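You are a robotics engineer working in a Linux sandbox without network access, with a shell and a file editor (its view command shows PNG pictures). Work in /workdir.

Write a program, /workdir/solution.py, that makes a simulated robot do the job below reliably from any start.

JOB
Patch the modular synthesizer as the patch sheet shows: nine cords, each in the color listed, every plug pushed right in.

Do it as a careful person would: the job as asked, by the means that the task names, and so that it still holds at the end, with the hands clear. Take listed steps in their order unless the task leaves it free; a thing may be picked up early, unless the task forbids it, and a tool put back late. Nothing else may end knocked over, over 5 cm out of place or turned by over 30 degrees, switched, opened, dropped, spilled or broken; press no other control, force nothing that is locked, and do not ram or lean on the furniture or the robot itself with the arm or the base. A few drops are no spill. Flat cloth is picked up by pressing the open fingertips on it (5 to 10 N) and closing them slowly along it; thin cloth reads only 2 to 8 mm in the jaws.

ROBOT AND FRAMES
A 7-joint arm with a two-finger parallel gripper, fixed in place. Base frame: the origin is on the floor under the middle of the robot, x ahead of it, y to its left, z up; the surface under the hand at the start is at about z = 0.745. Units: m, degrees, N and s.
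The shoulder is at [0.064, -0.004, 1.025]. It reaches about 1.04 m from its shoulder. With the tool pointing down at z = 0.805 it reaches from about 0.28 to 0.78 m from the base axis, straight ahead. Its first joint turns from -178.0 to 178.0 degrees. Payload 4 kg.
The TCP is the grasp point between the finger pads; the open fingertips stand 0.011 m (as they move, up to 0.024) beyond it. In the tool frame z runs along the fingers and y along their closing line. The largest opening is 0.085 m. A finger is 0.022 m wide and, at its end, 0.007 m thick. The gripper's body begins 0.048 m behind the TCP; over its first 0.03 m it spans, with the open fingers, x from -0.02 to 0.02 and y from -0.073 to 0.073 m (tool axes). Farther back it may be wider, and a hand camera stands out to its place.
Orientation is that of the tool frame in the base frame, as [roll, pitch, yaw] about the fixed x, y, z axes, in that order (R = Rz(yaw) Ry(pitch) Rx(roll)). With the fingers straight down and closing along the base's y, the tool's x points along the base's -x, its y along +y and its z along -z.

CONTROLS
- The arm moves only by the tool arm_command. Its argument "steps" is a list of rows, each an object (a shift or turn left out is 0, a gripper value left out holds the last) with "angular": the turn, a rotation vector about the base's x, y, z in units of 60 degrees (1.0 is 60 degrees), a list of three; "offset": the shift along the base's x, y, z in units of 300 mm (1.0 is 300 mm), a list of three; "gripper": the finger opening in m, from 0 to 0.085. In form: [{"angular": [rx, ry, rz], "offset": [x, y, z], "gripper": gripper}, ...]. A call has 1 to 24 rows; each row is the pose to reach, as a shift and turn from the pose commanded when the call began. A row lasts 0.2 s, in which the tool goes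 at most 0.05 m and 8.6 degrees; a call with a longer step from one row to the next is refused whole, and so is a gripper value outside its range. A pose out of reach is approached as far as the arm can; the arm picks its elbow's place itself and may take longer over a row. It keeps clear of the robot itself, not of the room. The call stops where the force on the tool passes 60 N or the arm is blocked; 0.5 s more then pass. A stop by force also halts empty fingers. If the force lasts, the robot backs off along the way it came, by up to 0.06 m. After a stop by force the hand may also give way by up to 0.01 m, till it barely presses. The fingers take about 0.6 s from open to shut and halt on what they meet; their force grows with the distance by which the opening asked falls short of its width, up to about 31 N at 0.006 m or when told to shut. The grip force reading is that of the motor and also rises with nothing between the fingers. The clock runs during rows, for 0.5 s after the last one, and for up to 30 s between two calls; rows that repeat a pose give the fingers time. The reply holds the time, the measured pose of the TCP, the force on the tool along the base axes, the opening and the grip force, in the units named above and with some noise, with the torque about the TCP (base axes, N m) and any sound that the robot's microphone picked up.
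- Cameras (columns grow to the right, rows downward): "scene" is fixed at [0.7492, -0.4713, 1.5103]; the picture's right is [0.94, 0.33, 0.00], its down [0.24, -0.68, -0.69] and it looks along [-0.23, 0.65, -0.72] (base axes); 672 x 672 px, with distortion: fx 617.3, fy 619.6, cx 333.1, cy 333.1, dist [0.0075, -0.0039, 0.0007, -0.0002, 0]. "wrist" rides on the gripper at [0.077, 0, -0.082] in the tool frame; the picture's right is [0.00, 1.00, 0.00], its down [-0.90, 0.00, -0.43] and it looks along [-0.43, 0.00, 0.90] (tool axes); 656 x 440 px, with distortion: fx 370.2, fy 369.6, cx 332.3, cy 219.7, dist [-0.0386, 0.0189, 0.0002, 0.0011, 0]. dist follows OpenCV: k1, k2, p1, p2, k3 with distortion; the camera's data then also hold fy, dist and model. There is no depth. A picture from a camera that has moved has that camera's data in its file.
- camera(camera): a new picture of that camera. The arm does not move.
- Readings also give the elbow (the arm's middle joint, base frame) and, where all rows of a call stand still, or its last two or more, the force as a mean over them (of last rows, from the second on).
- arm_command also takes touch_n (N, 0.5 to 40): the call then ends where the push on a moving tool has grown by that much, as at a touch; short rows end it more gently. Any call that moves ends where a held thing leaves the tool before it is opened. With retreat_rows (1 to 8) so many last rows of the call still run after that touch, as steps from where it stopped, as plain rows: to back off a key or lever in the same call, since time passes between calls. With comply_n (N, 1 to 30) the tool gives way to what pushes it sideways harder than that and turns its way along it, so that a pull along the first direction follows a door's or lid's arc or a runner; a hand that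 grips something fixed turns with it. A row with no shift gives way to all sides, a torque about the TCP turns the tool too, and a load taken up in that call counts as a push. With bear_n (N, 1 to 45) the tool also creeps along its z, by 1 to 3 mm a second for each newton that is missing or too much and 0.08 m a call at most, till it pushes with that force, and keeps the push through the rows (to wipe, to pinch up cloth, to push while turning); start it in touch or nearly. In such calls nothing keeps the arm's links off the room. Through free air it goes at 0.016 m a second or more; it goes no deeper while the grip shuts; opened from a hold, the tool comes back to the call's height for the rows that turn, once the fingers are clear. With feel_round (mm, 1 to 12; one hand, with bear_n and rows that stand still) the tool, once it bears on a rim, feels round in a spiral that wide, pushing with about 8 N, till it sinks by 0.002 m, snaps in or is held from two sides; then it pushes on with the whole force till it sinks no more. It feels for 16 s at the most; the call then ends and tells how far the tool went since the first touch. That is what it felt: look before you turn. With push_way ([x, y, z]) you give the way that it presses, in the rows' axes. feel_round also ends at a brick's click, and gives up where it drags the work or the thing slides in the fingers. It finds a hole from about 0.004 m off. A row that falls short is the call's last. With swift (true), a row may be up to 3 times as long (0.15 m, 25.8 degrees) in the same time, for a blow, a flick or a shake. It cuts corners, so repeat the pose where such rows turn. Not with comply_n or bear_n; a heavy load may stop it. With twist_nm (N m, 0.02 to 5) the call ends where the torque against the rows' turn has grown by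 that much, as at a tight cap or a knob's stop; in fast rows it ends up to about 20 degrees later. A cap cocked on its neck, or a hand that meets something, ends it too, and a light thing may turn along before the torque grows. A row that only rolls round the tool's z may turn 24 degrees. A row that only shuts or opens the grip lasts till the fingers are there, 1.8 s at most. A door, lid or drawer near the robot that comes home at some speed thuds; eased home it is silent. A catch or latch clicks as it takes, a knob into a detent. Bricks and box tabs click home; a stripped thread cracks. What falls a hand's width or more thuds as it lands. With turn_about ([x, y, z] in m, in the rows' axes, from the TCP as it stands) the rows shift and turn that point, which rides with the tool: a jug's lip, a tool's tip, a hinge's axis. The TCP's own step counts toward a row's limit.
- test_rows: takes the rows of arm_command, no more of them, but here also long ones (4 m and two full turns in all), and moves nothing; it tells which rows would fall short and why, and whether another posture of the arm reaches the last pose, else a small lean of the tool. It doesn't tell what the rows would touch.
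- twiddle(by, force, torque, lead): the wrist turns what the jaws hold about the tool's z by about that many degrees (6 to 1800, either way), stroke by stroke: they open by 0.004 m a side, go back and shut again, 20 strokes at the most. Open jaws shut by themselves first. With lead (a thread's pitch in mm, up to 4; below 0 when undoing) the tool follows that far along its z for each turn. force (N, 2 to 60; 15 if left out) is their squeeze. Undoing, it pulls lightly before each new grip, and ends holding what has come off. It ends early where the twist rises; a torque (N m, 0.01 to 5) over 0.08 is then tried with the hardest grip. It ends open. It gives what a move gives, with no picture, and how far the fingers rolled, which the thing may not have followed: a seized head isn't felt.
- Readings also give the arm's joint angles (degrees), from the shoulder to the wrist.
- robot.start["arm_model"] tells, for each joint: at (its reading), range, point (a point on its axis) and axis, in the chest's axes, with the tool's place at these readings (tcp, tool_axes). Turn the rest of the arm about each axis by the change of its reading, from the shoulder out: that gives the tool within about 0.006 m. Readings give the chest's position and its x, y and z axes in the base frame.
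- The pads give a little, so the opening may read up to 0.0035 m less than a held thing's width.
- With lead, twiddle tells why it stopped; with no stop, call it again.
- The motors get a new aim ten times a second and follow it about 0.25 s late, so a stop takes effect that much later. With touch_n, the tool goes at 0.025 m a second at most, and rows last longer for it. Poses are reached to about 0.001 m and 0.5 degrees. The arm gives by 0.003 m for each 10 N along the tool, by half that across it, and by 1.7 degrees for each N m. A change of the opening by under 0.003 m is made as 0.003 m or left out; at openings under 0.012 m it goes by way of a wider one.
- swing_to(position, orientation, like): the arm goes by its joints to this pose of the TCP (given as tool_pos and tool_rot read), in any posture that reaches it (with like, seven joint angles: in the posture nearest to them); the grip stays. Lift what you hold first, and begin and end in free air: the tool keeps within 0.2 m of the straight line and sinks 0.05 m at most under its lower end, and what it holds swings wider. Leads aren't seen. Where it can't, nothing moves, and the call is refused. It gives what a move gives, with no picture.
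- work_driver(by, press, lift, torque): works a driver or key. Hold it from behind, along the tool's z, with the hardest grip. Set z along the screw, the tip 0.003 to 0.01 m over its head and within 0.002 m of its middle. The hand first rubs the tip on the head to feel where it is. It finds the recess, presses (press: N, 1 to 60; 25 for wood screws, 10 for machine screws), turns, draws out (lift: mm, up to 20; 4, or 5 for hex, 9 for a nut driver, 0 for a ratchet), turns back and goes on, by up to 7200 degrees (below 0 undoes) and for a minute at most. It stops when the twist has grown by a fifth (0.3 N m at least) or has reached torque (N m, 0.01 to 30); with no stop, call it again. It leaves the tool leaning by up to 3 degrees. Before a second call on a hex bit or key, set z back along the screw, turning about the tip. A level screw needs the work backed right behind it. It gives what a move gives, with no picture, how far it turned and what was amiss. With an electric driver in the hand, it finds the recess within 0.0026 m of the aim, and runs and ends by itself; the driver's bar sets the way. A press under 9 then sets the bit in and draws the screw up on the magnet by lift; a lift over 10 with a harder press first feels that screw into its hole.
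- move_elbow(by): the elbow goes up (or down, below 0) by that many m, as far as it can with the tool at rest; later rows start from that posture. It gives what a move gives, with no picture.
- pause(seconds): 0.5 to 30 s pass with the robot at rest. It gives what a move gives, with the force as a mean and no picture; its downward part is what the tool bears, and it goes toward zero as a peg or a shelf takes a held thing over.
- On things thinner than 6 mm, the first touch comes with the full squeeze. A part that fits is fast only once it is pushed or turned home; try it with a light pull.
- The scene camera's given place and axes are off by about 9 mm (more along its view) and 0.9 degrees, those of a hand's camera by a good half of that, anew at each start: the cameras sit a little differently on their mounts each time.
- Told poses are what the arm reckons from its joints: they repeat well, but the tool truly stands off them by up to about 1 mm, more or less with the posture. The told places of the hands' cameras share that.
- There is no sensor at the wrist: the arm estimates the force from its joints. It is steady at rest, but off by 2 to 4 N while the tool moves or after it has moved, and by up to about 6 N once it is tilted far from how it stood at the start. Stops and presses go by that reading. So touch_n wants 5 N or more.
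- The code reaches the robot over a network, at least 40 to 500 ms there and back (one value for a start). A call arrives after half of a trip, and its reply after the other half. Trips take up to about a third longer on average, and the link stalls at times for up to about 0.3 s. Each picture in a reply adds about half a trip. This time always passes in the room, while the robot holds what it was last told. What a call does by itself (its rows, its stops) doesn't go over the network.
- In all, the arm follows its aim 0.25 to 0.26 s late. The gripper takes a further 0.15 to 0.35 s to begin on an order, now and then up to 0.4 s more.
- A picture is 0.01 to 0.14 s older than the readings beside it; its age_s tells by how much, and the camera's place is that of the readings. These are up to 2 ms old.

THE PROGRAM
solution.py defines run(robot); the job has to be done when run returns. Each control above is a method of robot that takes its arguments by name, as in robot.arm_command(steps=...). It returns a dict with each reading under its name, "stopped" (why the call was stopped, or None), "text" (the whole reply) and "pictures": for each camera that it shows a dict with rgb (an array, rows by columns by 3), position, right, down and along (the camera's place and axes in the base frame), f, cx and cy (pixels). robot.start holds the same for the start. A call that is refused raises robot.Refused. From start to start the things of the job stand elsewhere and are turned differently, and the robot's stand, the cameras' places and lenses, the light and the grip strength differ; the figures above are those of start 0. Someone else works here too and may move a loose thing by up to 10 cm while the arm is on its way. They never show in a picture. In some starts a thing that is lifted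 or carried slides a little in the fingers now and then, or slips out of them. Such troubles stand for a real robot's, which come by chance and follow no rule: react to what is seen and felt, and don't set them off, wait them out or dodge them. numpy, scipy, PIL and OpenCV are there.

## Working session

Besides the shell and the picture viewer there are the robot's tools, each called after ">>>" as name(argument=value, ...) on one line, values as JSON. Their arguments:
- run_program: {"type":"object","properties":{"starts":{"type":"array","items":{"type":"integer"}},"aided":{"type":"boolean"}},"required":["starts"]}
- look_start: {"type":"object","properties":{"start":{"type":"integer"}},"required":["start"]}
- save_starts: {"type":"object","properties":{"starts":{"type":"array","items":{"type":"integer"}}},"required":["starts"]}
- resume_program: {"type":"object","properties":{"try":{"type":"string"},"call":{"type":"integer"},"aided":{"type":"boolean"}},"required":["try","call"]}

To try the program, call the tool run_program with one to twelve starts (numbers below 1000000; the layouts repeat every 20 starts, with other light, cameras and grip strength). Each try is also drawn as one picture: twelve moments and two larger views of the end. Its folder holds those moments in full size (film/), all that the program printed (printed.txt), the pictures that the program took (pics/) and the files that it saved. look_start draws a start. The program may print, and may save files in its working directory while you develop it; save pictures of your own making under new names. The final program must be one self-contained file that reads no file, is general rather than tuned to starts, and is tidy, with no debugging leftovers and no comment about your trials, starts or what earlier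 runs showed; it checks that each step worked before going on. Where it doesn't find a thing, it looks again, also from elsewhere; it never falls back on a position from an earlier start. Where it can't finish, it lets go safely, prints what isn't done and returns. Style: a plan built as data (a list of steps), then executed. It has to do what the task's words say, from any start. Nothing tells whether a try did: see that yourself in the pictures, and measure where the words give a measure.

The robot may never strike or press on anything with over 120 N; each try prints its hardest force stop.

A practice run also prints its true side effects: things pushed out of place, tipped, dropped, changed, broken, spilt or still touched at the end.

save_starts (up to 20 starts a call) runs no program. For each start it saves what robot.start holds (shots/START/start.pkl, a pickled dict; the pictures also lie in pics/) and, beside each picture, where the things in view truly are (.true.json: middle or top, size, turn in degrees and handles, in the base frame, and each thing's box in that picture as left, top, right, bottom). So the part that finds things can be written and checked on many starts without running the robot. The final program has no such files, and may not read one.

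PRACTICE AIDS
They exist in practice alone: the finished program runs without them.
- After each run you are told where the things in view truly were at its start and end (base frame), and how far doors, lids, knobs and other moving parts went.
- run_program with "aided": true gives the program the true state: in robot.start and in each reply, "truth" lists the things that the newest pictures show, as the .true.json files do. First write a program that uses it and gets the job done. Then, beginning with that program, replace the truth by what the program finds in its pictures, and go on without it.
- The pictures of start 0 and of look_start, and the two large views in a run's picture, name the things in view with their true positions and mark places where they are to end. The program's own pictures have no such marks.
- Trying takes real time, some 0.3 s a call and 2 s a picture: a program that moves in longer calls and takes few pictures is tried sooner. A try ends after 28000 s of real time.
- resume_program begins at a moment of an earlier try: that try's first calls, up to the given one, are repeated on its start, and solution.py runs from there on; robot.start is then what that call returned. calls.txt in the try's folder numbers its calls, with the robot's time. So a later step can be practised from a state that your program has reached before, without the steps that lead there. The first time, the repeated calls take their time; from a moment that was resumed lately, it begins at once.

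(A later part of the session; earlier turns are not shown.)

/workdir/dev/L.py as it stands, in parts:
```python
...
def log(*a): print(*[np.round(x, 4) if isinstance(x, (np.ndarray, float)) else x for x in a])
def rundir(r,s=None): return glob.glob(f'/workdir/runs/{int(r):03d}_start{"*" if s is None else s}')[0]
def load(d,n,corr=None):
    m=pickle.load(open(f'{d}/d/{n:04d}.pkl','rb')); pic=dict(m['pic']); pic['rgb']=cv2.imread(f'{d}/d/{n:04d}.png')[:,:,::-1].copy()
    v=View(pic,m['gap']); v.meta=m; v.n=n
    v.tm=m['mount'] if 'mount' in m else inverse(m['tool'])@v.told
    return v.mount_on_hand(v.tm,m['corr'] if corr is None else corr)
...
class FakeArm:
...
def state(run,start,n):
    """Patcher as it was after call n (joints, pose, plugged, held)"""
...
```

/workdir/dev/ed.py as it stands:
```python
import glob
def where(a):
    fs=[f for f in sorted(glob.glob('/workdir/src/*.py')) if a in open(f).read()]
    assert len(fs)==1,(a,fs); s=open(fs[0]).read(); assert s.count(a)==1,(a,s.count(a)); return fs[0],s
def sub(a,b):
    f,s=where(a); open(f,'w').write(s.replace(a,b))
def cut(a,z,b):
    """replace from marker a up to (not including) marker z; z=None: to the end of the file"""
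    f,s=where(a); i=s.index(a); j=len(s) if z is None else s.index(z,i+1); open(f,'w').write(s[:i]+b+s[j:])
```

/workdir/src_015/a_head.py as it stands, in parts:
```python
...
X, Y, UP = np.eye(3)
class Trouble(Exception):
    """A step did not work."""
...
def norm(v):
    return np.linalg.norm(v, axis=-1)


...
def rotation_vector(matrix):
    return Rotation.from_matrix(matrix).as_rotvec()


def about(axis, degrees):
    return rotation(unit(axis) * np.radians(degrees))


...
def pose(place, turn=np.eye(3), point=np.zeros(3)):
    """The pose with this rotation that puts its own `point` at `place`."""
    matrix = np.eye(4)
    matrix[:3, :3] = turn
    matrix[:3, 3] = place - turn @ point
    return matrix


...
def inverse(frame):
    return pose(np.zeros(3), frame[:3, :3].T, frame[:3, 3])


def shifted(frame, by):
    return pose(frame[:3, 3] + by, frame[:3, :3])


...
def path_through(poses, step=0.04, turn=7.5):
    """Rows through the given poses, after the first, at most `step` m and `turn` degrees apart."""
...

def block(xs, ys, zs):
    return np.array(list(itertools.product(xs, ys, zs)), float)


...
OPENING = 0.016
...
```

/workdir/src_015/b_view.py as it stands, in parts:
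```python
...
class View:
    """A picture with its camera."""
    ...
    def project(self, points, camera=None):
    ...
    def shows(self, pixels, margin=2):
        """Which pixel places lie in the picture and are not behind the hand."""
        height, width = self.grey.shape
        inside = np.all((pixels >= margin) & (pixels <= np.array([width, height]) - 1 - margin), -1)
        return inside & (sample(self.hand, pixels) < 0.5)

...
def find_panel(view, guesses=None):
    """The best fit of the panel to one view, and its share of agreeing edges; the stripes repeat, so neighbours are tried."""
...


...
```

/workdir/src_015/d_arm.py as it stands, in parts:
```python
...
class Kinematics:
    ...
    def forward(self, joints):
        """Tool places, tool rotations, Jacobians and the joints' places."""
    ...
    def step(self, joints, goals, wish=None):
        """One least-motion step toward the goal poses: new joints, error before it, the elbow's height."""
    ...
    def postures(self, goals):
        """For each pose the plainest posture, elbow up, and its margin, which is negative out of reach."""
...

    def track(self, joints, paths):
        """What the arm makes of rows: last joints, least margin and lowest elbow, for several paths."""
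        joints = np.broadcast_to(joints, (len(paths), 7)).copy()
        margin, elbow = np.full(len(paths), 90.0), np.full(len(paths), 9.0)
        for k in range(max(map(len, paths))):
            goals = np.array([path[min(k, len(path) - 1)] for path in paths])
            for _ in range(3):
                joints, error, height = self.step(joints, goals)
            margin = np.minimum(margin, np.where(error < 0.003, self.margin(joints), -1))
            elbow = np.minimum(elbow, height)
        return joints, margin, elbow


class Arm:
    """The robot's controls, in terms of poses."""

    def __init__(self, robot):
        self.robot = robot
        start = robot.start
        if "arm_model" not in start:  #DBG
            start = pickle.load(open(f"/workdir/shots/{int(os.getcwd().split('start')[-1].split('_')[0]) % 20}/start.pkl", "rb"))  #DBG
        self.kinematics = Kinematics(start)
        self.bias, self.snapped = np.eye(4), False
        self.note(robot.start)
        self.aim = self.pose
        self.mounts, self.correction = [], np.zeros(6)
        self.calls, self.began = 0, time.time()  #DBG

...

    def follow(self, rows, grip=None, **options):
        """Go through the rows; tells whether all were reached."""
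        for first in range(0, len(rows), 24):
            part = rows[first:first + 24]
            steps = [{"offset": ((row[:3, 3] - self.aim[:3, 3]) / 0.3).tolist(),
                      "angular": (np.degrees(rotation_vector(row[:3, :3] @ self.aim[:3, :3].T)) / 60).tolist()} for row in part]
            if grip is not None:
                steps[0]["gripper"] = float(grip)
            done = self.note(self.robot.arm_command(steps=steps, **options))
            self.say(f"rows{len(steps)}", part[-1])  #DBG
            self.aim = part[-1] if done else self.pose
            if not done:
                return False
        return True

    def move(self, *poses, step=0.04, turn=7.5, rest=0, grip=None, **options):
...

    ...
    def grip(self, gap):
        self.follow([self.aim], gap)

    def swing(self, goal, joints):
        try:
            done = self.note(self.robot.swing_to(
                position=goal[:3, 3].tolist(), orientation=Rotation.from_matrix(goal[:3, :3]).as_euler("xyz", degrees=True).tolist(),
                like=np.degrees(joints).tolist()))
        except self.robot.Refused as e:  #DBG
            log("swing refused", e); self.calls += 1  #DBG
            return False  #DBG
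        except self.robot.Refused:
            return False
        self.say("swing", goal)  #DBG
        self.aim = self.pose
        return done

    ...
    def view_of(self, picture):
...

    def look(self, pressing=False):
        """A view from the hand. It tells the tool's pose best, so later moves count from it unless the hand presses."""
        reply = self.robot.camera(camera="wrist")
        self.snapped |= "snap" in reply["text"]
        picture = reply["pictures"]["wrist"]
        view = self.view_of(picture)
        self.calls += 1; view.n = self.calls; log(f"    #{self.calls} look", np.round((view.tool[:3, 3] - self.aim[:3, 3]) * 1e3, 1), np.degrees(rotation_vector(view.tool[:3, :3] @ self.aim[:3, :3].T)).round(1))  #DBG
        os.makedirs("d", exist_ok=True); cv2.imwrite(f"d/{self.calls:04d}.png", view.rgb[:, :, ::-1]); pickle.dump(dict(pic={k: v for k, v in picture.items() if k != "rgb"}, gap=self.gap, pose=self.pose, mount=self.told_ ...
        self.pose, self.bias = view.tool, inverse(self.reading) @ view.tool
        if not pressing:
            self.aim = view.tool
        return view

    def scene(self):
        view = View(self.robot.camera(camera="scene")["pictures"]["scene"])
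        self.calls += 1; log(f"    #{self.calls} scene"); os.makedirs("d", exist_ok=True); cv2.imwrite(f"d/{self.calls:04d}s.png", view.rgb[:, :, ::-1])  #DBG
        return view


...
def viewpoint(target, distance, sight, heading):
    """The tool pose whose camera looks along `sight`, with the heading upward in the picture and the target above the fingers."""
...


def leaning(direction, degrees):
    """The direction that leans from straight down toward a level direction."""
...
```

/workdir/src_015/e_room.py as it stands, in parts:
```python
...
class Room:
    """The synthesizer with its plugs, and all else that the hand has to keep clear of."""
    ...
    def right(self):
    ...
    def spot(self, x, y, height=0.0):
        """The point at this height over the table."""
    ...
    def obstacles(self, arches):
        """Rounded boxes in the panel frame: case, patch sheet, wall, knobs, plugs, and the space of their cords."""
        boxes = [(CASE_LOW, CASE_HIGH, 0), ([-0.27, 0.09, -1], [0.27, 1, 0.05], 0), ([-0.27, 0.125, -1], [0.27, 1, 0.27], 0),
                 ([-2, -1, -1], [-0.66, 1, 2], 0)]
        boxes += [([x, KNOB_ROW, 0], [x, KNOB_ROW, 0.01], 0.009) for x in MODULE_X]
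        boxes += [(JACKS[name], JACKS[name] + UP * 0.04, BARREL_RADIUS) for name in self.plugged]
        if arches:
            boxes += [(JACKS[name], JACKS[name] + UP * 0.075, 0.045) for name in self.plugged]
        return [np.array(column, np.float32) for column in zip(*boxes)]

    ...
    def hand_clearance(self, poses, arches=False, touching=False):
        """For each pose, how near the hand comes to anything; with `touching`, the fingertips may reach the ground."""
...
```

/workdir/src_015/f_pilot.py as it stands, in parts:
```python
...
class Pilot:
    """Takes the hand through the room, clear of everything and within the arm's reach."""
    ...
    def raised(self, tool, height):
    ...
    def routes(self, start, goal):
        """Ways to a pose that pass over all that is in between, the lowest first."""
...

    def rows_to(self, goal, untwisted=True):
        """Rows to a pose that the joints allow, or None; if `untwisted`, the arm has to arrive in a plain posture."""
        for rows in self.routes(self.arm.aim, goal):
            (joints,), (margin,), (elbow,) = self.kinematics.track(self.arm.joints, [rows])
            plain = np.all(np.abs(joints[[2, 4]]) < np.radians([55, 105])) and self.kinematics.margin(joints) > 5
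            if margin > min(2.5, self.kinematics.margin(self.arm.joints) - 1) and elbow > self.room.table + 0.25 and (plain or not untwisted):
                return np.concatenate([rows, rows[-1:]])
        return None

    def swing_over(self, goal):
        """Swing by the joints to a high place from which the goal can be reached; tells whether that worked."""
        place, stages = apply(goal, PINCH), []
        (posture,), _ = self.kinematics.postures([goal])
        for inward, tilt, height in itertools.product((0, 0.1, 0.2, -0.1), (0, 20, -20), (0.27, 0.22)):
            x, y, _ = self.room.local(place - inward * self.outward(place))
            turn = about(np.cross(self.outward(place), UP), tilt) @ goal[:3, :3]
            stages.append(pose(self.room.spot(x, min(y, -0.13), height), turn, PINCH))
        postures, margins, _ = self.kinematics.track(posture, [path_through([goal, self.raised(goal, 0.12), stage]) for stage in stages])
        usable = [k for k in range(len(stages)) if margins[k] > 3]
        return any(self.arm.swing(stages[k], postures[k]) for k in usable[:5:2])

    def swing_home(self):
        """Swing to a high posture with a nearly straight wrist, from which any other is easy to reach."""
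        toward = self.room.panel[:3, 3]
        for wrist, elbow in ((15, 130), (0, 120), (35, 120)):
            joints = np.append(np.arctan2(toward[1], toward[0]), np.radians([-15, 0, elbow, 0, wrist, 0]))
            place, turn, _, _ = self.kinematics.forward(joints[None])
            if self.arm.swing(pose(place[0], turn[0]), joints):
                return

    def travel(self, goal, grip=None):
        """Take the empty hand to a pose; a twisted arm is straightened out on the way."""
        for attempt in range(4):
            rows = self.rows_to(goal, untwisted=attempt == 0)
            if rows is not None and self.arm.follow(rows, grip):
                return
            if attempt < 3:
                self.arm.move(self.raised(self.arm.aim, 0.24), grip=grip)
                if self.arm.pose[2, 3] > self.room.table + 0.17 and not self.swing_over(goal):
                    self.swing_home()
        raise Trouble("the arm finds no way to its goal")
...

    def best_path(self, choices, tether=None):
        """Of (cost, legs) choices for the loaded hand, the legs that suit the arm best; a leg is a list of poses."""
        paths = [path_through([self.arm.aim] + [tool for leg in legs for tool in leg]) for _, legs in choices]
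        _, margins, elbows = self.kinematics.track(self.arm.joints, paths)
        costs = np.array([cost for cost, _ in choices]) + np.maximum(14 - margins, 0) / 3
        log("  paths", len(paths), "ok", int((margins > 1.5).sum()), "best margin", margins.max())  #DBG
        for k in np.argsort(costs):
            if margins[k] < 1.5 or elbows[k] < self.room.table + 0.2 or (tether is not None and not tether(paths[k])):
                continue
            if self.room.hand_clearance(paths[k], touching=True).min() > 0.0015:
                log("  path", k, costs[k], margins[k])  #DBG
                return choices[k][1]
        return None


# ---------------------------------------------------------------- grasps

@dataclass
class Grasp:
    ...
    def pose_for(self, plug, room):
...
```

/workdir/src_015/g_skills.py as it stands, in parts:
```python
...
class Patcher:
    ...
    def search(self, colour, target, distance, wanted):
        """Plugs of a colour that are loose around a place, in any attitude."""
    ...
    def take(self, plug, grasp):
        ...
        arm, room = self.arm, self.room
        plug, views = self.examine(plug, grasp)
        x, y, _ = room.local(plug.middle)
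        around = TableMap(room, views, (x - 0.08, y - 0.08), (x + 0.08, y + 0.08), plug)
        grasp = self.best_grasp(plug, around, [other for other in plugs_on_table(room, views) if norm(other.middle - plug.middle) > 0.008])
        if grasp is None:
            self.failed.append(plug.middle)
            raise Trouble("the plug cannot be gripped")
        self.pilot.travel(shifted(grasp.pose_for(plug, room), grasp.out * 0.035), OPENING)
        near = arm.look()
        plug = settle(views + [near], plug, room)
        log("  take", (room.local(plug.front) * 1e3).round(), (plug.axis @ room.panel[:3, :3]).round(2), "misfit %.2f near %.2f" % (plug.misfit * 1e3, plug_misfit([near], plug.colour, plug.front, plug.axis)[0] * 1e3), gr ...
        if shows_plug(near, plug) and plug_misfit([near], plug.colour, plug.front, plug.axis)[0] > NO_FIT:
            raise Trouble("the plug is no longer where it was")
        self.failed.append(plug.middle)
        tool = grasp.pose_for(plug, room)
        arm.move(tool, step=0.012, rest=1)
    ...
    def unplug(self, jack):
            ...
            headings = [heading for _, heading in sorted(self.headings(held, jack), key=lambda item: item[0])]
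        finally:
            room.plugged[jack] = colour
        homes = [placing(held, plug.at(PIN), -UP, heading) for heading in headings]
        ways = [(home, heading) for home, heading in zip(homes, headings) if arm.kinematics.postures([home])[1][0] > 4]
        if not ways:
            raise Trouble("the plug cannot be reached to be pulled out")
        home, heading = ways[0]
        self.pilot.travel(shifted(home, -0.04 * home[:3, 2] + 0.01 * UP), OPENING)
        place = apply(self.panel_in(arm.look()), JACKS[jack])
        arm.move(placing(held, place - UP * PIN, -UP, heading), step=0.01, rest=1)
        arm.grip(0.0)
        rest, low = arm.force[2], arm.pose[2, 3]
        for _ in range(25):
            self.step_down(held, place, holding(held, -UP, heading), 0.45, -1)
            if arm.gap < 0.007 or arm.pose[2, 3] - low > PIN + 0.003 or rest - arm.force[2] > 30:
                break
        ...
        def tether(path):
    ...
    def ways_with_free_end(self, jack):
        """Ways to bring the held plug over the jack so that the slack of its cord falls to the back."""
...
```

```bash
cd /workdir/dev; cat > p20.py <<'E'
from ed import *
cut('    def track(self, joints, paths):','class Arm:','''    def track(self, joints, paths):
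        """What the arm makes of rows, for several paths: last joints, least margin, lowest elbow and largest joint step."""
        joints = np.broadcast_to(joints, (len(paths), 7)).copy()
        margin, elbow, strain = np.full(len(paths), 90.0), np.full(len(paths), 9.0), np.zeros(len(paths))
        for k in range(max(map(len, paths))):
            goals, before = np.array([path[min(k, len(path) - 1)] for path in paths]), joints.copy()
            busy = np.flatnonzero([k < len(path) and least > -5 for path, least in zip(paths, margin)])
            for _ in range(12):
                if len(busy):
                    joints[busy], error, height = self.step(joints[busy], goals[busy])
                    elbow[busy] = np.minimum(elbow[busy], height)
                    busy = busy[error > 0.002]
            margin = np.minimum(margin, self.margin(joints))
            margin[busy] = -9
            strain = np.maximum(strain, np.degrees(np.abs(joints - before).max(1)))
        return joints, margin, elbow, strain

    def poses(self, joints):
        places, turns, _, _ = self.forward(joints)
        return np.array([pose(place, turn) for place, turn in zip(places, turns)])

    def lifted(self, joints, degrees):
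        """The posture with the whole arm tipped up about the shoulder."""
        return joints + np.eye(7)[1] * np.copysign(np.radians(degrees), self.forward(joints[None])[2][0, 2, 1])


''')
cut('    def follow(self, rows, grip=None','            if grip is not None:','''    def steps(self, rows):
        return [{"offset": ((row[:3, 3] - self.aim[:3, 3]) / 0.3).tolist(),
                 "angular": (np.degrees(rotation_vector(row[:3, :3] @ self.aim[:3, :3].T)) / 60).tolist()} for row in rows]

    def reaches(self, rows):
        """Whether the robot itself finds these rows within its reach."""
        picked = np.unique(np.linspace(0, len(rows) - 1, 24).round().astype(int))
        self.calls += 1  #DBG
        try:
            text = self.robot.test_rows(steps=self.steps(rows[picked]))["text"]
        except self.robot.Refused:
            return True
        log(f"    #{self.calls} test", text[:150])  #DBG
        return "fall short" not in text

    def follow(self, rows, grip=None, **options):
        """Go through the rows; tells whether all were reached."""
        for first in range(0, len(rows), 24):
            part = rows[first:first + 24]
            steps = self.steps(part)
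''')
sub('''        except self.robot.Refused as e:  #DBG
            log("swing refused", e); self.calls += 1  #DBG
            return False  #DBG
        except self.robot.Refused:
            return False
''','''        except self.robot.Refused:
            log("swing refused"); self.calls += 1  #DBG
            return False
''')
sub('''        self.mounts, self.correction = [], np.zeros(6)
''','''        self.mounts, self.correction, self.view = [], np.zeros(6), None
''')
sub('''        view = self.view_of(picture)
''','''        view = self.view = self.view_of(picture)
''')
sub('''    def scene(self):
''','''    def would_show(self, tool, points):
        """Whether the hand camera would show these points from a pose, past the fingers as they stood in the last view."""
        return self.view.shows(self.view.project(points, tool @ inverse(self.view.tool) @ self.view.camera), 10).all()

    def scene(self):
''')

cut('    def rows_to(self, goal','    def best_path(','''    def rows_to(self, goal, untwisted=True):
        """Rows to a pose that the joints allow, or None; if `untwisted`, the arm has to arrive in a plain posture."""
        for rows in self.routes(self.arm.aim, goal):
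            (joints,), (margin,), (elbow,), (strain,) = self.kinematics.track(self.arm.joints, [rows])
            plain = np.all(np.abs(joints[[2, 4]]) < np.radians([55, 105])) and self.kinematics.margin(joints) > 5 and strain < 60
            if margin > min(2.5, self.kinematics.margin(self.arm.joints) - 1) and elbow > self.room.table + 0.25 and (plain or not untwisted):
                return np.concatenate([rows, rows[-1:]])
        return None

    def swing_toward(self, goal):
        """Go by the joints, in short swings, to a plain posture a little above the goal; tells whether that worked."""
        kinematics, start = self.kinematics, self.arm.joints
        (posture,), _ = kinematics.postures([goal])
        for first, last in sorted(itertools.product((0, 10, 22, 36), (8, 16, 28, 40)), key=sum):
            corners = [start, kinematics.lifted(start, first), kinematics.lifted(posture, last)]
            tools = kinematics.poses(joint_path(corners, 6))
            away = norm(tools[:, :3, 3] - tools[0, :3, 3])
            detour = away + norm(tools[:, :3, 3] - tools[-1, :3, 3]) - away[-1]
            if (detour.max() < 0.6 and np.all(self.room.hand_clearance(tools) > np.clip(away / 3, 0.002, 0.025))
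                    and np.all((self.room.hand_clearance(tools, arches=True) > 0.012) | (away < 0.07))):
                way = joint_path(corners, [40] * 6 + [360])[1:]
                log("  swings", first, last, len(way))  #DBG
                return all(self.arm.swing(tool, joints) for tool, joints in zip(kinematics.poses(way), way))
        return False

    def swing_high(self):
        """Rise, and let the robot find its own way to a high posture from which any other is easy to reach."""
        self.arm.move(self.raised(self.arm.aim, 0.24))
        toward = self.room.panel[:3, 3]
        for wrist, elbow in ((40, 115), (15, 130), (70, 95)) if self.arm.pose[2, 3] > self.room.table + 0.17 else ():
            joints = np.append(np.arctan2(toward[1], toward[0]), np.radians([-5, 0, elbow, 0, wrist, 0]))
            if self.arm.swing(self.kinematics.poses(joints[None])[0], joints):
                return

    def travel(self, goal):
        """Take the empty hand to a pose, straightening out a twisted arm on the way; tells whether it got there."""
        if abs(self.arm.gap - OPENING) > 0.003:
            self.arm.grip(OPENING)
        for attempt in range(4):
            rows = self.rows_to(goal, untwisted=attempt == 0)
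            if rows is not None and self.arm.follow(rows):
                return True
            if attempt == 2 or (attempt < 2 and not self.swing_toward(goal)):
                self.swing_high()
        return False

    def approach(self, goal):
        if not self.travel(goal):
            raise Trouble("the arm finds no way to its goal")

    def look_at(self, target, distance, heading=None, lean=0, aside=0.0, suits=lambda tool: True):
        """A view of a place from about this distance, or None; the camera leans along the heading and stands `aside` to its right."""
        outward = self.outward(target)
        heading = self.room.back if heading is None else heading
        choices = []
        for more, farther, turn in itertools.product((0, 12, -12, 24, -24, 36, 48), (1, 1.2, 1.45), (0, -25, 25, -50, 50)):
            sight = about(np.cross(outward, UP), more) @ leaning(about(UP, turn) @ heading, lean)
            tool = viewpoint(target, distance * farther, sight, about(UP, turn) @ heading)
            choices.append((abs(more) / 12 + 6 * farther + abs(turn) / 25, shifted(tool, np.cross(heading, UP) * aside * farther)))
        tools = [tool for _, tool in sorted(choices, key=lambda choice: choice[0])]
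        free = (tool for tool, margin in zip(tools, self.kinematics.postures(tools)[1])
                if margin > 10 and suits(tool) and self.room.hand_clearance([tool], arches=True)[0] > 0.012)
        free = list(itertools.islice(free, 4))
        if free and self.travel(next((tool for tool in free if self.rows_to(tool) is not None), free[0])):
            return self.arm.look()
        return None

''')
cut('    def best_path(self, choices','# ---------------------------------------------------------------- grasps','''    def best_path(self, choices, tether=None):
        """Of (cost, legs) choices for the loaded hand, the legs that suit the arm best, or None; a leg is a list of poses."""
        if not choices:
            return None
        paths = [path_through([self.arm.aim] + [tool for leg in legs for tool in leg]) for _, legs in choices]
        _, margins, elbows, strains = self.kinematics.track(self.arm.joints, paths)
        costs = np.array([cost for cost, _ in choices]) + np.maximum(14 - margins, 0) / 3 + np.maximum(strains - 25, 0) / 15
        log("  paths", len(paths), "ok", int((margins > 1.5).sum()), "best margin", margins.max())  #DBG
        for k in np.argsort(costs):
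            if margins[k] < 1.5 or elbows[k] < self.room.table + 0.2 or (tether is not None and not tether(paths[k])):
                continue
            if self.room.hand_clearance(paths[k], touching=True).min() > 0.0015 and self.arm.reaches(paths[k]):
                log("  path", k, costs[k], margins[k], strains[k])  #DBG
                return choices[k][1]
        return None


''')
sub('''def block(xs, ys, zs):''','''def joint_path(corners, step):
    """Postures through the given ones, at most `step` degrees apart."""
    legs = [np.linspace(a, b, 1 + int(np.ceil(np.max(np.degrees(np.abs(b - a)) / step))))[1:] for a, b in zip(corners, corners[1:])]
    return np.concatenate([corners[:1], *legs])


def block(xs, ys, zs):''')
sub('''                 ([-2, -1, -1], [-0.66, 1, 2], 0)]''','''                 ([-2, -1, -1], [-0.66, 1, 2], 0), ([-2, 0.28, -1], [2, 1, 2], 0)]''')
sub('case, patch sheet, wall, knobs','case, patch sheet, walls, knobs')
sub('''        self.pilot.travel(shifted(grasp.pose_for(plug, room), grasp.out * 0.035), OPENING)''','''        self.pilot.approach(shifted(grasp.pose_for(plug, room), grasp.out * 0.035))''')
sub('''        self.pilot.travel(shifted(home, -0.04 * home[:3, 2] + 0.01 * UP), OPENING)''','''        self.pilot.approach(shifted(home, -0.04 * home[:3, 2] + 0.01 * UP))''')
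E
python p20.py; cat > t35.py <<'E'
from L import *
# all second-end paths and departures of run 15 under the new tracker
FakeArm.reaches=lambda s,r: True
import io,contextlib
for s in (0,2,3,4,5,7,12,14):
    d=rundir(15,s); text=open(d+'/log.txt').read(); out=[]
    for blk in re.split(r'^(?=STEP )',text,flags=re.M):
        m=re.match(r'STEP put a (\w+) plug into (\w+: \w+) (\d)',blk)
        if not m or 'held' not in blk or '  search' not in blk or 'survey' in blk or int(m[3])>1: continue
        n=int(re.search(r'held .*\n    #(\d+) rows',blk)[1]); p=state(15,s,n)
        ch=p.ways_with_free_end(m[2])
        if not ch: out.append('none'); continue
        t=time.time(); paths=[path_through([p.arm.aim]+[t for leg in legs for t in leg]) for _,legs in ch]
        q,mg,el,st=p.arm.kinematics.track(p.arm.joints,paths); ok=mg>1.5
        c=np.array([c for c,_ in ch])+np.maximum(14-mg,0)/3+np.maximum(st-25,0)/15+99*~ok; k=c.argmin()
        out.append('%d/%d m%.0f s%.0f q5=%.0f'%(ok.sum(),len(ch),mg[k],st[k],np.degrees(q[k,4])))
    print(s,' | '.join(out),'%.1fs'%(time.time()-t))
E
python t35.py
```

```text
0 28/56 m31 s16 q5=9 | 28/56 m35 s19 q5=-7 | 20/40 m35 s14 q5=29 | 28/56 m36 s23 q5=-3 | none | 28/56 m42 s12 q5=12 | 8/24 m38 s43 q5=2 | 8/24 m38 s48 q5=3 | 20/40 m17 s12 q5=-55 | 13/32 m16 s20 q5=-53 | 28/56 m19 s16 q5=10 0.1s
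2 25/56 m13 s33 q5=10 | 26/56 m29 s22 q5=-30 | 20/40 m35 s14 q5=-15 | 27/56 m23 s37 q5=-23 | 23/56 m22 s12 q5=-73 | 12/24 m23 s28 q5=7 | 20/40 m14 s19 q5=-69 | 12/24 m33 s23 q5=42 | none | 28/56 m38 s12 q5=-18 0.1s
3 28/56 m18 s14 q5=23 | 18/56 m15 s14 q5=-83 | 20/40 m26 s12 q5=13 | 28/56 m23 s17 q5=12 | 18/56 m17 s10 q5=-87 | 12/24 m18 s15 q5=26 | 20/40 m20 s15 q5=-98 | 12/24 m31 s13 q5=25 | 16/32 m27 s16 q5=-81 0.1s
4 24/56 m25 s32 q5=6 | 28/56 m28 s29 q5=-5 | 20/40 m23 s19 q5=-1 | 20/56 m26 s24 q5=58 | 24/56 m19 s15 q5=-91 | 12/24 m24 s29 q5=11 | 9/32 m37 s14 q5=-34 0.1s
5 28/56 m32 s35 q5=10 | 28/56 m11 s37 q5=-153 | 20/40 m45 s14 q5=13 | 28/56 m46 s19 q5=8 | 28/56 m42 s23 q5=5 | 20/40 m39 s14 q5=10 | none | 12/24 m38 s16 q5=8 | 16/32 m16 s16 q5=-123 | none 0.1s
7 28/56 m34 s18 q5=-3 | 28/56 m48 s14 q5=17 | 20/40 m46 s15 q5=11 | 28/56 m42 s24 q5=21 | 28/56 m40 s15 q5=27 | 28/56 m38 s14 q5=25 | 12/24 m34 s16 q5=1 | 16/32 m35 s25 q5=-5 | 19/40 m23 s19 q5=-85 | 12/24 m35 s26 q5=11 0.0s
12 20/56 m27 s33 q5=28 | 28/56 m43 s19 q5=34 | 20/40 m39 s21 q5=2 | 28/56 m35 s21 q5=28 | 17/56 m23 s26 q5=-7 | 12/24 m20 s31 q5=9 | 12/24 m19 s49 q5=9 | 20/40 m45 s13 q5=38 | 8/24 m31 s26 q5=32 | 8/24 m24 s43 q5=18 | 13/32 m23 s15 q5=-77 0.1s
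14 17/56 m13 s25 q5=162 | 28/56 m25 s16 q5=-10 | 28/56 m27 s15 q5=16 | none | 17/40 m31 s27 q5=8 | 27/56 m21 s26 q5=7 | 27/56 m17 s25 q5=12 | 8/24 m14 s31 q5=157 | 20/40 m39 s21 q5=5 | 12/24 m17 s17 q5=1 | 14/32 m28 s23 q5=-28 0.1s
```

```bash
cd /workdir/dev; cat >> L.py <<'E'
class SimArm(FakeArm):
    gap=0.016
    def set(s,q): s.joints=q; s.aim=s.pose=s.kinematics.poses(q[None])[0]
    def follow(s,rows,grip=None,**k):
        (q,),(m,),_,_=s.kinematics.track(s.joints,[rows]); s.hist.append('r%d'%len(rows) if m>-1 else 'FAIL')
        if m>-1: s.set(q); s.aim=s.pose=rows[-1]
        return m>-1
    def move(s,*poses,**k): return s.follow(path_through([s.aim,*poses]))
    def swing(s,goal,q): s.hist.append('S' if norm(goal[:3,3]-s.aim[:3,3])>0.35 or np.abs(q-s.joints)[:6].max()>0.72 else 's'); s.set(q); return True
    def look(s): s.hist.append('L'); return True
    def reaches(s,r): return True
def simulated(p,start):
    a=SimArm(start); a.hist=[]; a.set(p.arm.joints); p.arm=a; p.pilot=Pilot(a,p.room); return p
E
cat > t36.py <<'E'
from L import *
log=lambda *a: None
import L; L.log=log
for s in (0,3,12,14):
    d=rundir(15,s); text=open(d+'/log.txt').read(); out=[]; t=time.time()
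    for m in list(re.finditer(r'^RESULT .*\n(?:.*\n)*?    #(\d+) scene',text,re.M))[:18]:
        for x in (-0.34,0.11):
            p=simulated(state(15,s,int(m[1])),s); v=p.pilot.look_at(p.room.spot(x,-0.17),0.34); out.append(''.join(p.arm.hist)+('' if v else '!!!'))
    print(s,' '.join(out),'%.0fs'%(time.time()-t))
E
python t36.py
```

```text
0 sssssr5L ssssr5L sssr5L r11L r13L r9L r13L r11L r15L r10L r12L r10L r16L r10L ssssr5L r11L r13L r9L r16L r9L r15L r9L r11L sssr5L r13L sssr5L r18L r10L ssssssr5L ssssr5L sssr5L Ssssr5L r18L r11L ssssssr5L sssr5L 13s
3 sssr6L ssssr5L sssr6L ssssr5L sssssr5L sssr5L sssssr5L r10L sssssr5L sssr5L ssssr5L ssssr5L r16L r10L sssssr5L sssr5L r14L r9L r16L r9L r15L r11L sssssr5L r13L ssssr5L r11L ssssssr5L sssr5L r17L r10L ssssr5L sssr7L ssssr5L ssssr5L sssssr6L r9L 17s
12 ssssr5L ssssr7L ssssr5L sssssr5L ssssr5L sssr5L ssssr7L sssr5L sssssr5L sssr5L r15L r10L sssr5L r11L ssssr5L sssr5L r16L r10L r15L r10L sssr5L ssssr5L sssssr5L sssssssr5L sssr5L sssr5L sssssr5L r12L ssssr5L ssssr7L r16L r9L r18L r10L 14s
14 sssr5L sssssr5L ssssr5L sssssr6L ssssr5L sssr6L ssssr5L r11L ssssr5L sssr5L sssssr5L r10L sssssr5L sssr5L sssssr5L ssssr6L ssssr7L sssr5L FAILFAILFAIL!!! sssssr5L sssr5L ssssr5L sssr5L sssssr5L ssssr5L sssr5L sssssr7L r9L sssssr5L sssssr5L sssssr5L sssssr5L sssssr5L sssr5L r20L r10L 21s
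```

```bash
cd /workdir/dev; cat > t37.py <<'E'
from L import *
for s,k,x in ((14,9,-0.34),(0,15,0.11)):
    d=rundir(15,s); text=open(d+'/log.txt').read()
    m=list(re.finditer(r'^RESULT .*\n(?:.*\n)*?    #(\d+) scene',text,re.M))[k]
    p=simulated(state(15,s,int(m[1])),s); K=p.arm.kinematics; room=p.room; print(m[0][:30],np.degrees(p.arm.joints))
    def sw(goal):
        start=p.arm.joints; (posture,),_=K.postures([goal]); print(np.degrees(posture).round())
        for first,last in ((0,8),(10,16),(22,16),(36,28)):
            tools=K.poses(joint_path([start,K.lifted(start,first),K.lifted(posture,last)],6)); away=norm(tools[:,:3,3]-tools[0,:3,3])
            print(first,last,(away*1e3).round()[:14],(room.hand_clearance(tools)*1e3).round()[:14],(room.hand_clearance(tools,True)*1e3).round()[:14],(away+norm(tools[:,:3,3]-tools[-1,:3,3])-away[-1]).max(),room.hand_clearance(tools,True)[away>.07].min())
        raise SystemError
    p.pilot.swing_toward=sw
    try: p.pilot.look_at(room.spot(x,-0.17),0.34)
    except SystemError: pass
E
python t37.py
```

```text
RESULT FILTER: OUT snap (0, 0) [-21.  93. -65. 145.   1. -85.  80.]
[ 99.  13.   0. 111.  30.  44. -73.]
0 8 [  0.  48.  95. 139. 180. 219. 254. 286. 314. 339. 360. 377. 392. 403.] [22. 19. 16. 11.  5.  0.  0.  0. 13. 20. 14. 10.  9.  9.] [-10.  -1.   2.  -1.   2.   0.   0.   0.  13.  20.  14.  10.   9.   9.] 0.18852560004914742 -0.0009715929627418518
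10 16 [  0.  32.  63.  65.  93. 130. 167. 203. 237. 268. 296. 321. 343. 361.] [22. 30. 30. 30. 30. 30. 30. 30. 30. 30. 30. 30. 30. 30.] [-10. -19. -18. -26.  -7. -12. -19. -19. -11.  -4.  16.  29.  30.  30.] 0.16096311745674452 -0.019251201301813126
22 16 [  0.  35.  69. 104. 138. 129. 137. 157. 183. 212. 241. 269. 295. 319.] [22. 30. 30. 30. 30. 30. 30. 30. 30. 30. 30. 30. 30. 30.] [-10. -20. -16.   6.  30.  29.  27.  19.   9.   2.  -5.  -5.   3.  25.] 0.13178468565702972 -0.004889879375696182
36 28 [  0.  38.  76. 113. 151. 187. 224. 215. 216. 224. 240. 259. 280. 302.] [22. 30. 30. 30. 30. 30. 30. 30. 30. 30. 30. 30. 30. 30.] [-10. -20. -14.  14.  30.  30.  30.  30.  30.  30.  30.  30.  30.  30.] 0.1670454661559886 -0.013952536508440971
RESULT LEVEL: OUT snap (0, 0)  [120. -76. 115. 116.  25. -13.  58.]
[-12.  19.  -0. 103. -29.  46.  71.]
0 8 [  0.  73. 143. 208. 267. 320. 366. 405. 436. 459. 475. 482. 482. 475.] [30. 30. 30. 30. 30. 30. 30. 30. 30. 30. 30. 30. 30. 30.] [15. 30. 30. 30. 30. 30. 30. 30. 30. 30. 30. 30. 30. 30.] 0.5579296966495547 0.029999999329447746
10 16 [  0.  26.  51. 113. 172. 228. 279. 325. 365. 400. 429. 451. 466. 476.] [30. 30. 30. 30. 30. 30. 30. 30. 30. 30. 30. 30. 30. 30.] [15. 22. 30. 30. 30. 30. 30. 30. 30. 30. 30. 30. 30. 30.] 0.4292215990815404 0.029999999329447746
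22 16 [  0.  28.  56.  84. 112. 161. 209. 253. 294. 331. 363. 390. 411. 428.] [30. 30. 30. 30. 30. 30. 30. 30. 30. 30. 30. 30. 30. 30.] [15. 23. 30. 30. 30. 30. 30. 30. 30. 30. 30. 30. 30. 30.] 0.36867538018691887 0.029999999329447746
36 28 [  0.  31.  61.  92. 122. 152. 181. 214. 246. 277. 307. 334. 359. 381.] [30. 30. 30. 30. 30. 30. 30. 30. 30. 30. 30. 30. 30. 30.] [15. 24. 30. 30. 30. 30. 30. 30. 30. 30. 30. 30. 30. 30.] 0.20173464603656382 0.029999999329447746
```

```bash
cd /workdir/dev; cat > p21.py <<'E'
from ed import *
cut('        kinematics, start = self.kinematics, self.arm.joints','    def swing_high','''        kinematics, start = self.kinematics, self.arm.joints
        (posture,), _ = kinematics.postures([goal])
        least, best = np.inf, None
        for first, last in sorted(itertools.product((0, 12, 24, 38), (8, 18, 32)), key=sum):
            if first + last >= least:
                break
            corners = [start, kinematics.lifted(start, first), kinematics.lifted(posture, last)]
            tools = kinematics.poses(joint_path(corners, 6))
            away = norm(tools[:, :3, 3] - tools[0, :3, 3])
            detour = away + norm(tools[:, :3, 3] - tools[-1, :3, 3]) - away[-1]
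            if detour.max() < 0.6 and np.all(self.room.hand_clearance(tools) > np.clip(away / 4, 0.002, 0.025)):
                cost = first + last + 1500 * np.maximum(0.012 - self.room.hand_clearance(tools[1:], arches=True), 0).sum()
                if cost < least:
                    least, best = cost, joint_path(corners, [40] * 6 + [360])[1:]
        log("  swings", least, None if best is None else len(best))  #DBG
        return best is not None and all(self.arm.swing(tool, joints) for tool, joints in zip(kinematics.poses(best), best))

''')
E
python p21.py; sed -i 's/for s in (0,3,12,14)/for s in (4,14,7)/' t36.py; python t36.py; cat > t38.py <<'E'
from L import *
import L; log=L.log=lambda *a: None
# from the start postures of all layouts
for s in range(20):
    st=pickle.load(open(f'/workdir/shots/{s}/start.pkl','rb')); v=View(st['pictures']['scene']); panel,_=find_panel(v); panel[2,3]=.7958
    a=SimArm(s); a.hist=[]; a.set(np.radians(st['joint angles'])); room=Room(panel); pl=Pilot(a,room); ok=pl.look_at(room.spot(-.06,-.05),.38)
    print(s,np.round(st['joint angles']),''.join(a.hist),ok)
E
python t38.py
```

```text
4 sssr5L r13L r10L r11L r13L r10L r14L r10L r12L r10L r15L r9L r11L r11L ssssr5L sssssr5L ssssr5L r11L ssssr5L r10L r9L sssr5L r11L r11L r13L r9L r13L r9L r17L r9L r16L r9L r18L r9L 11s
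14 sssr5L sssssr5L ssssr5L sssssr5L ssssr5L sssr5L ssssr5L r11L ssssr5L sssr5L sssssr5L r10L sssssr5L sssr5L sssssr5L ssssr5L ssssr5L sssr5L sssssr10L sssssr5L sssr5L ssssr5L sssr5L sssssr5L ssssr5L sssr5L sssssr5L r9L ssssssr5L sssssr7L sssssr5L sssssr5L sssssr5L sssr5L r20L r10L 23s
7 r10L sssr5L sssr5L ssssr5L sssr5L ssssr7L r11L r13L r13L r10L r14L r10L sssssr5L r11L sssssr5L ssssr5L r15L r9L r11L r11L r14L r11L r16L r11L sssr5L sssr5L r11L r10L ssssr5L r10L ssssr5L r10L sssssr5L sssssr5L r13L ssssr5L 14s
0 [ 47.  15.  -3.  82.   1.  83. 131.] r23L True
1 [-38.  32. -85.  84.  32.  92. 136.] r23L True
2 [ 15.  29. -26.  77.  12.  78. 139.] r21L True
3 [ -22.   13.   19.   81.   -4.   86. -139.] r24L True
4 [-137.  -36.  -84.   80.  -37.  102. -134.] sssssr6L True
5 [ 42.  15.  -4.  87.   1.  78. 134.] r24L True
6 [ 52.  17.  -0.  93.   0.  70. 127.] r24L True
7 [ 16.  27. -23.  69.  10.  86. 142.] r24L True
8 [-22.  35. -55.  79.  29.  80. 148.] r24L True
9 [ 32.  24.  -9.  68.   4.  89. 140.] r24L True
10 [130. -42.  88.  97.  42.  86. 134.] sssr6L True
11 [ 64.  18.   0.  89.  -0.  73. 116.] r24L True
12 [ 51.  16.  -5.  86.   1.  78. 124.] r24L True
13 [   6.   24.   44.   80.  -17.   82. -142.] r31L True
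14 [ 53.  16.  -3.  86.   1.  78. 124.] r24L True
15 [-31.  35. -67.  84.  32.  82. 144.] r23L True
16 [ 44.  13.  -1.  86.   0.  81. 135.] r24L True
17 [ 52.  12.  -0.  98.   0.  69. 128.] r23L True
18 [ 75.  20.  -4.  87.   1.  73. 102.] r24L True
19 [ 52.  16.   0.  86.  -0.  78. 129.] r23L True
```

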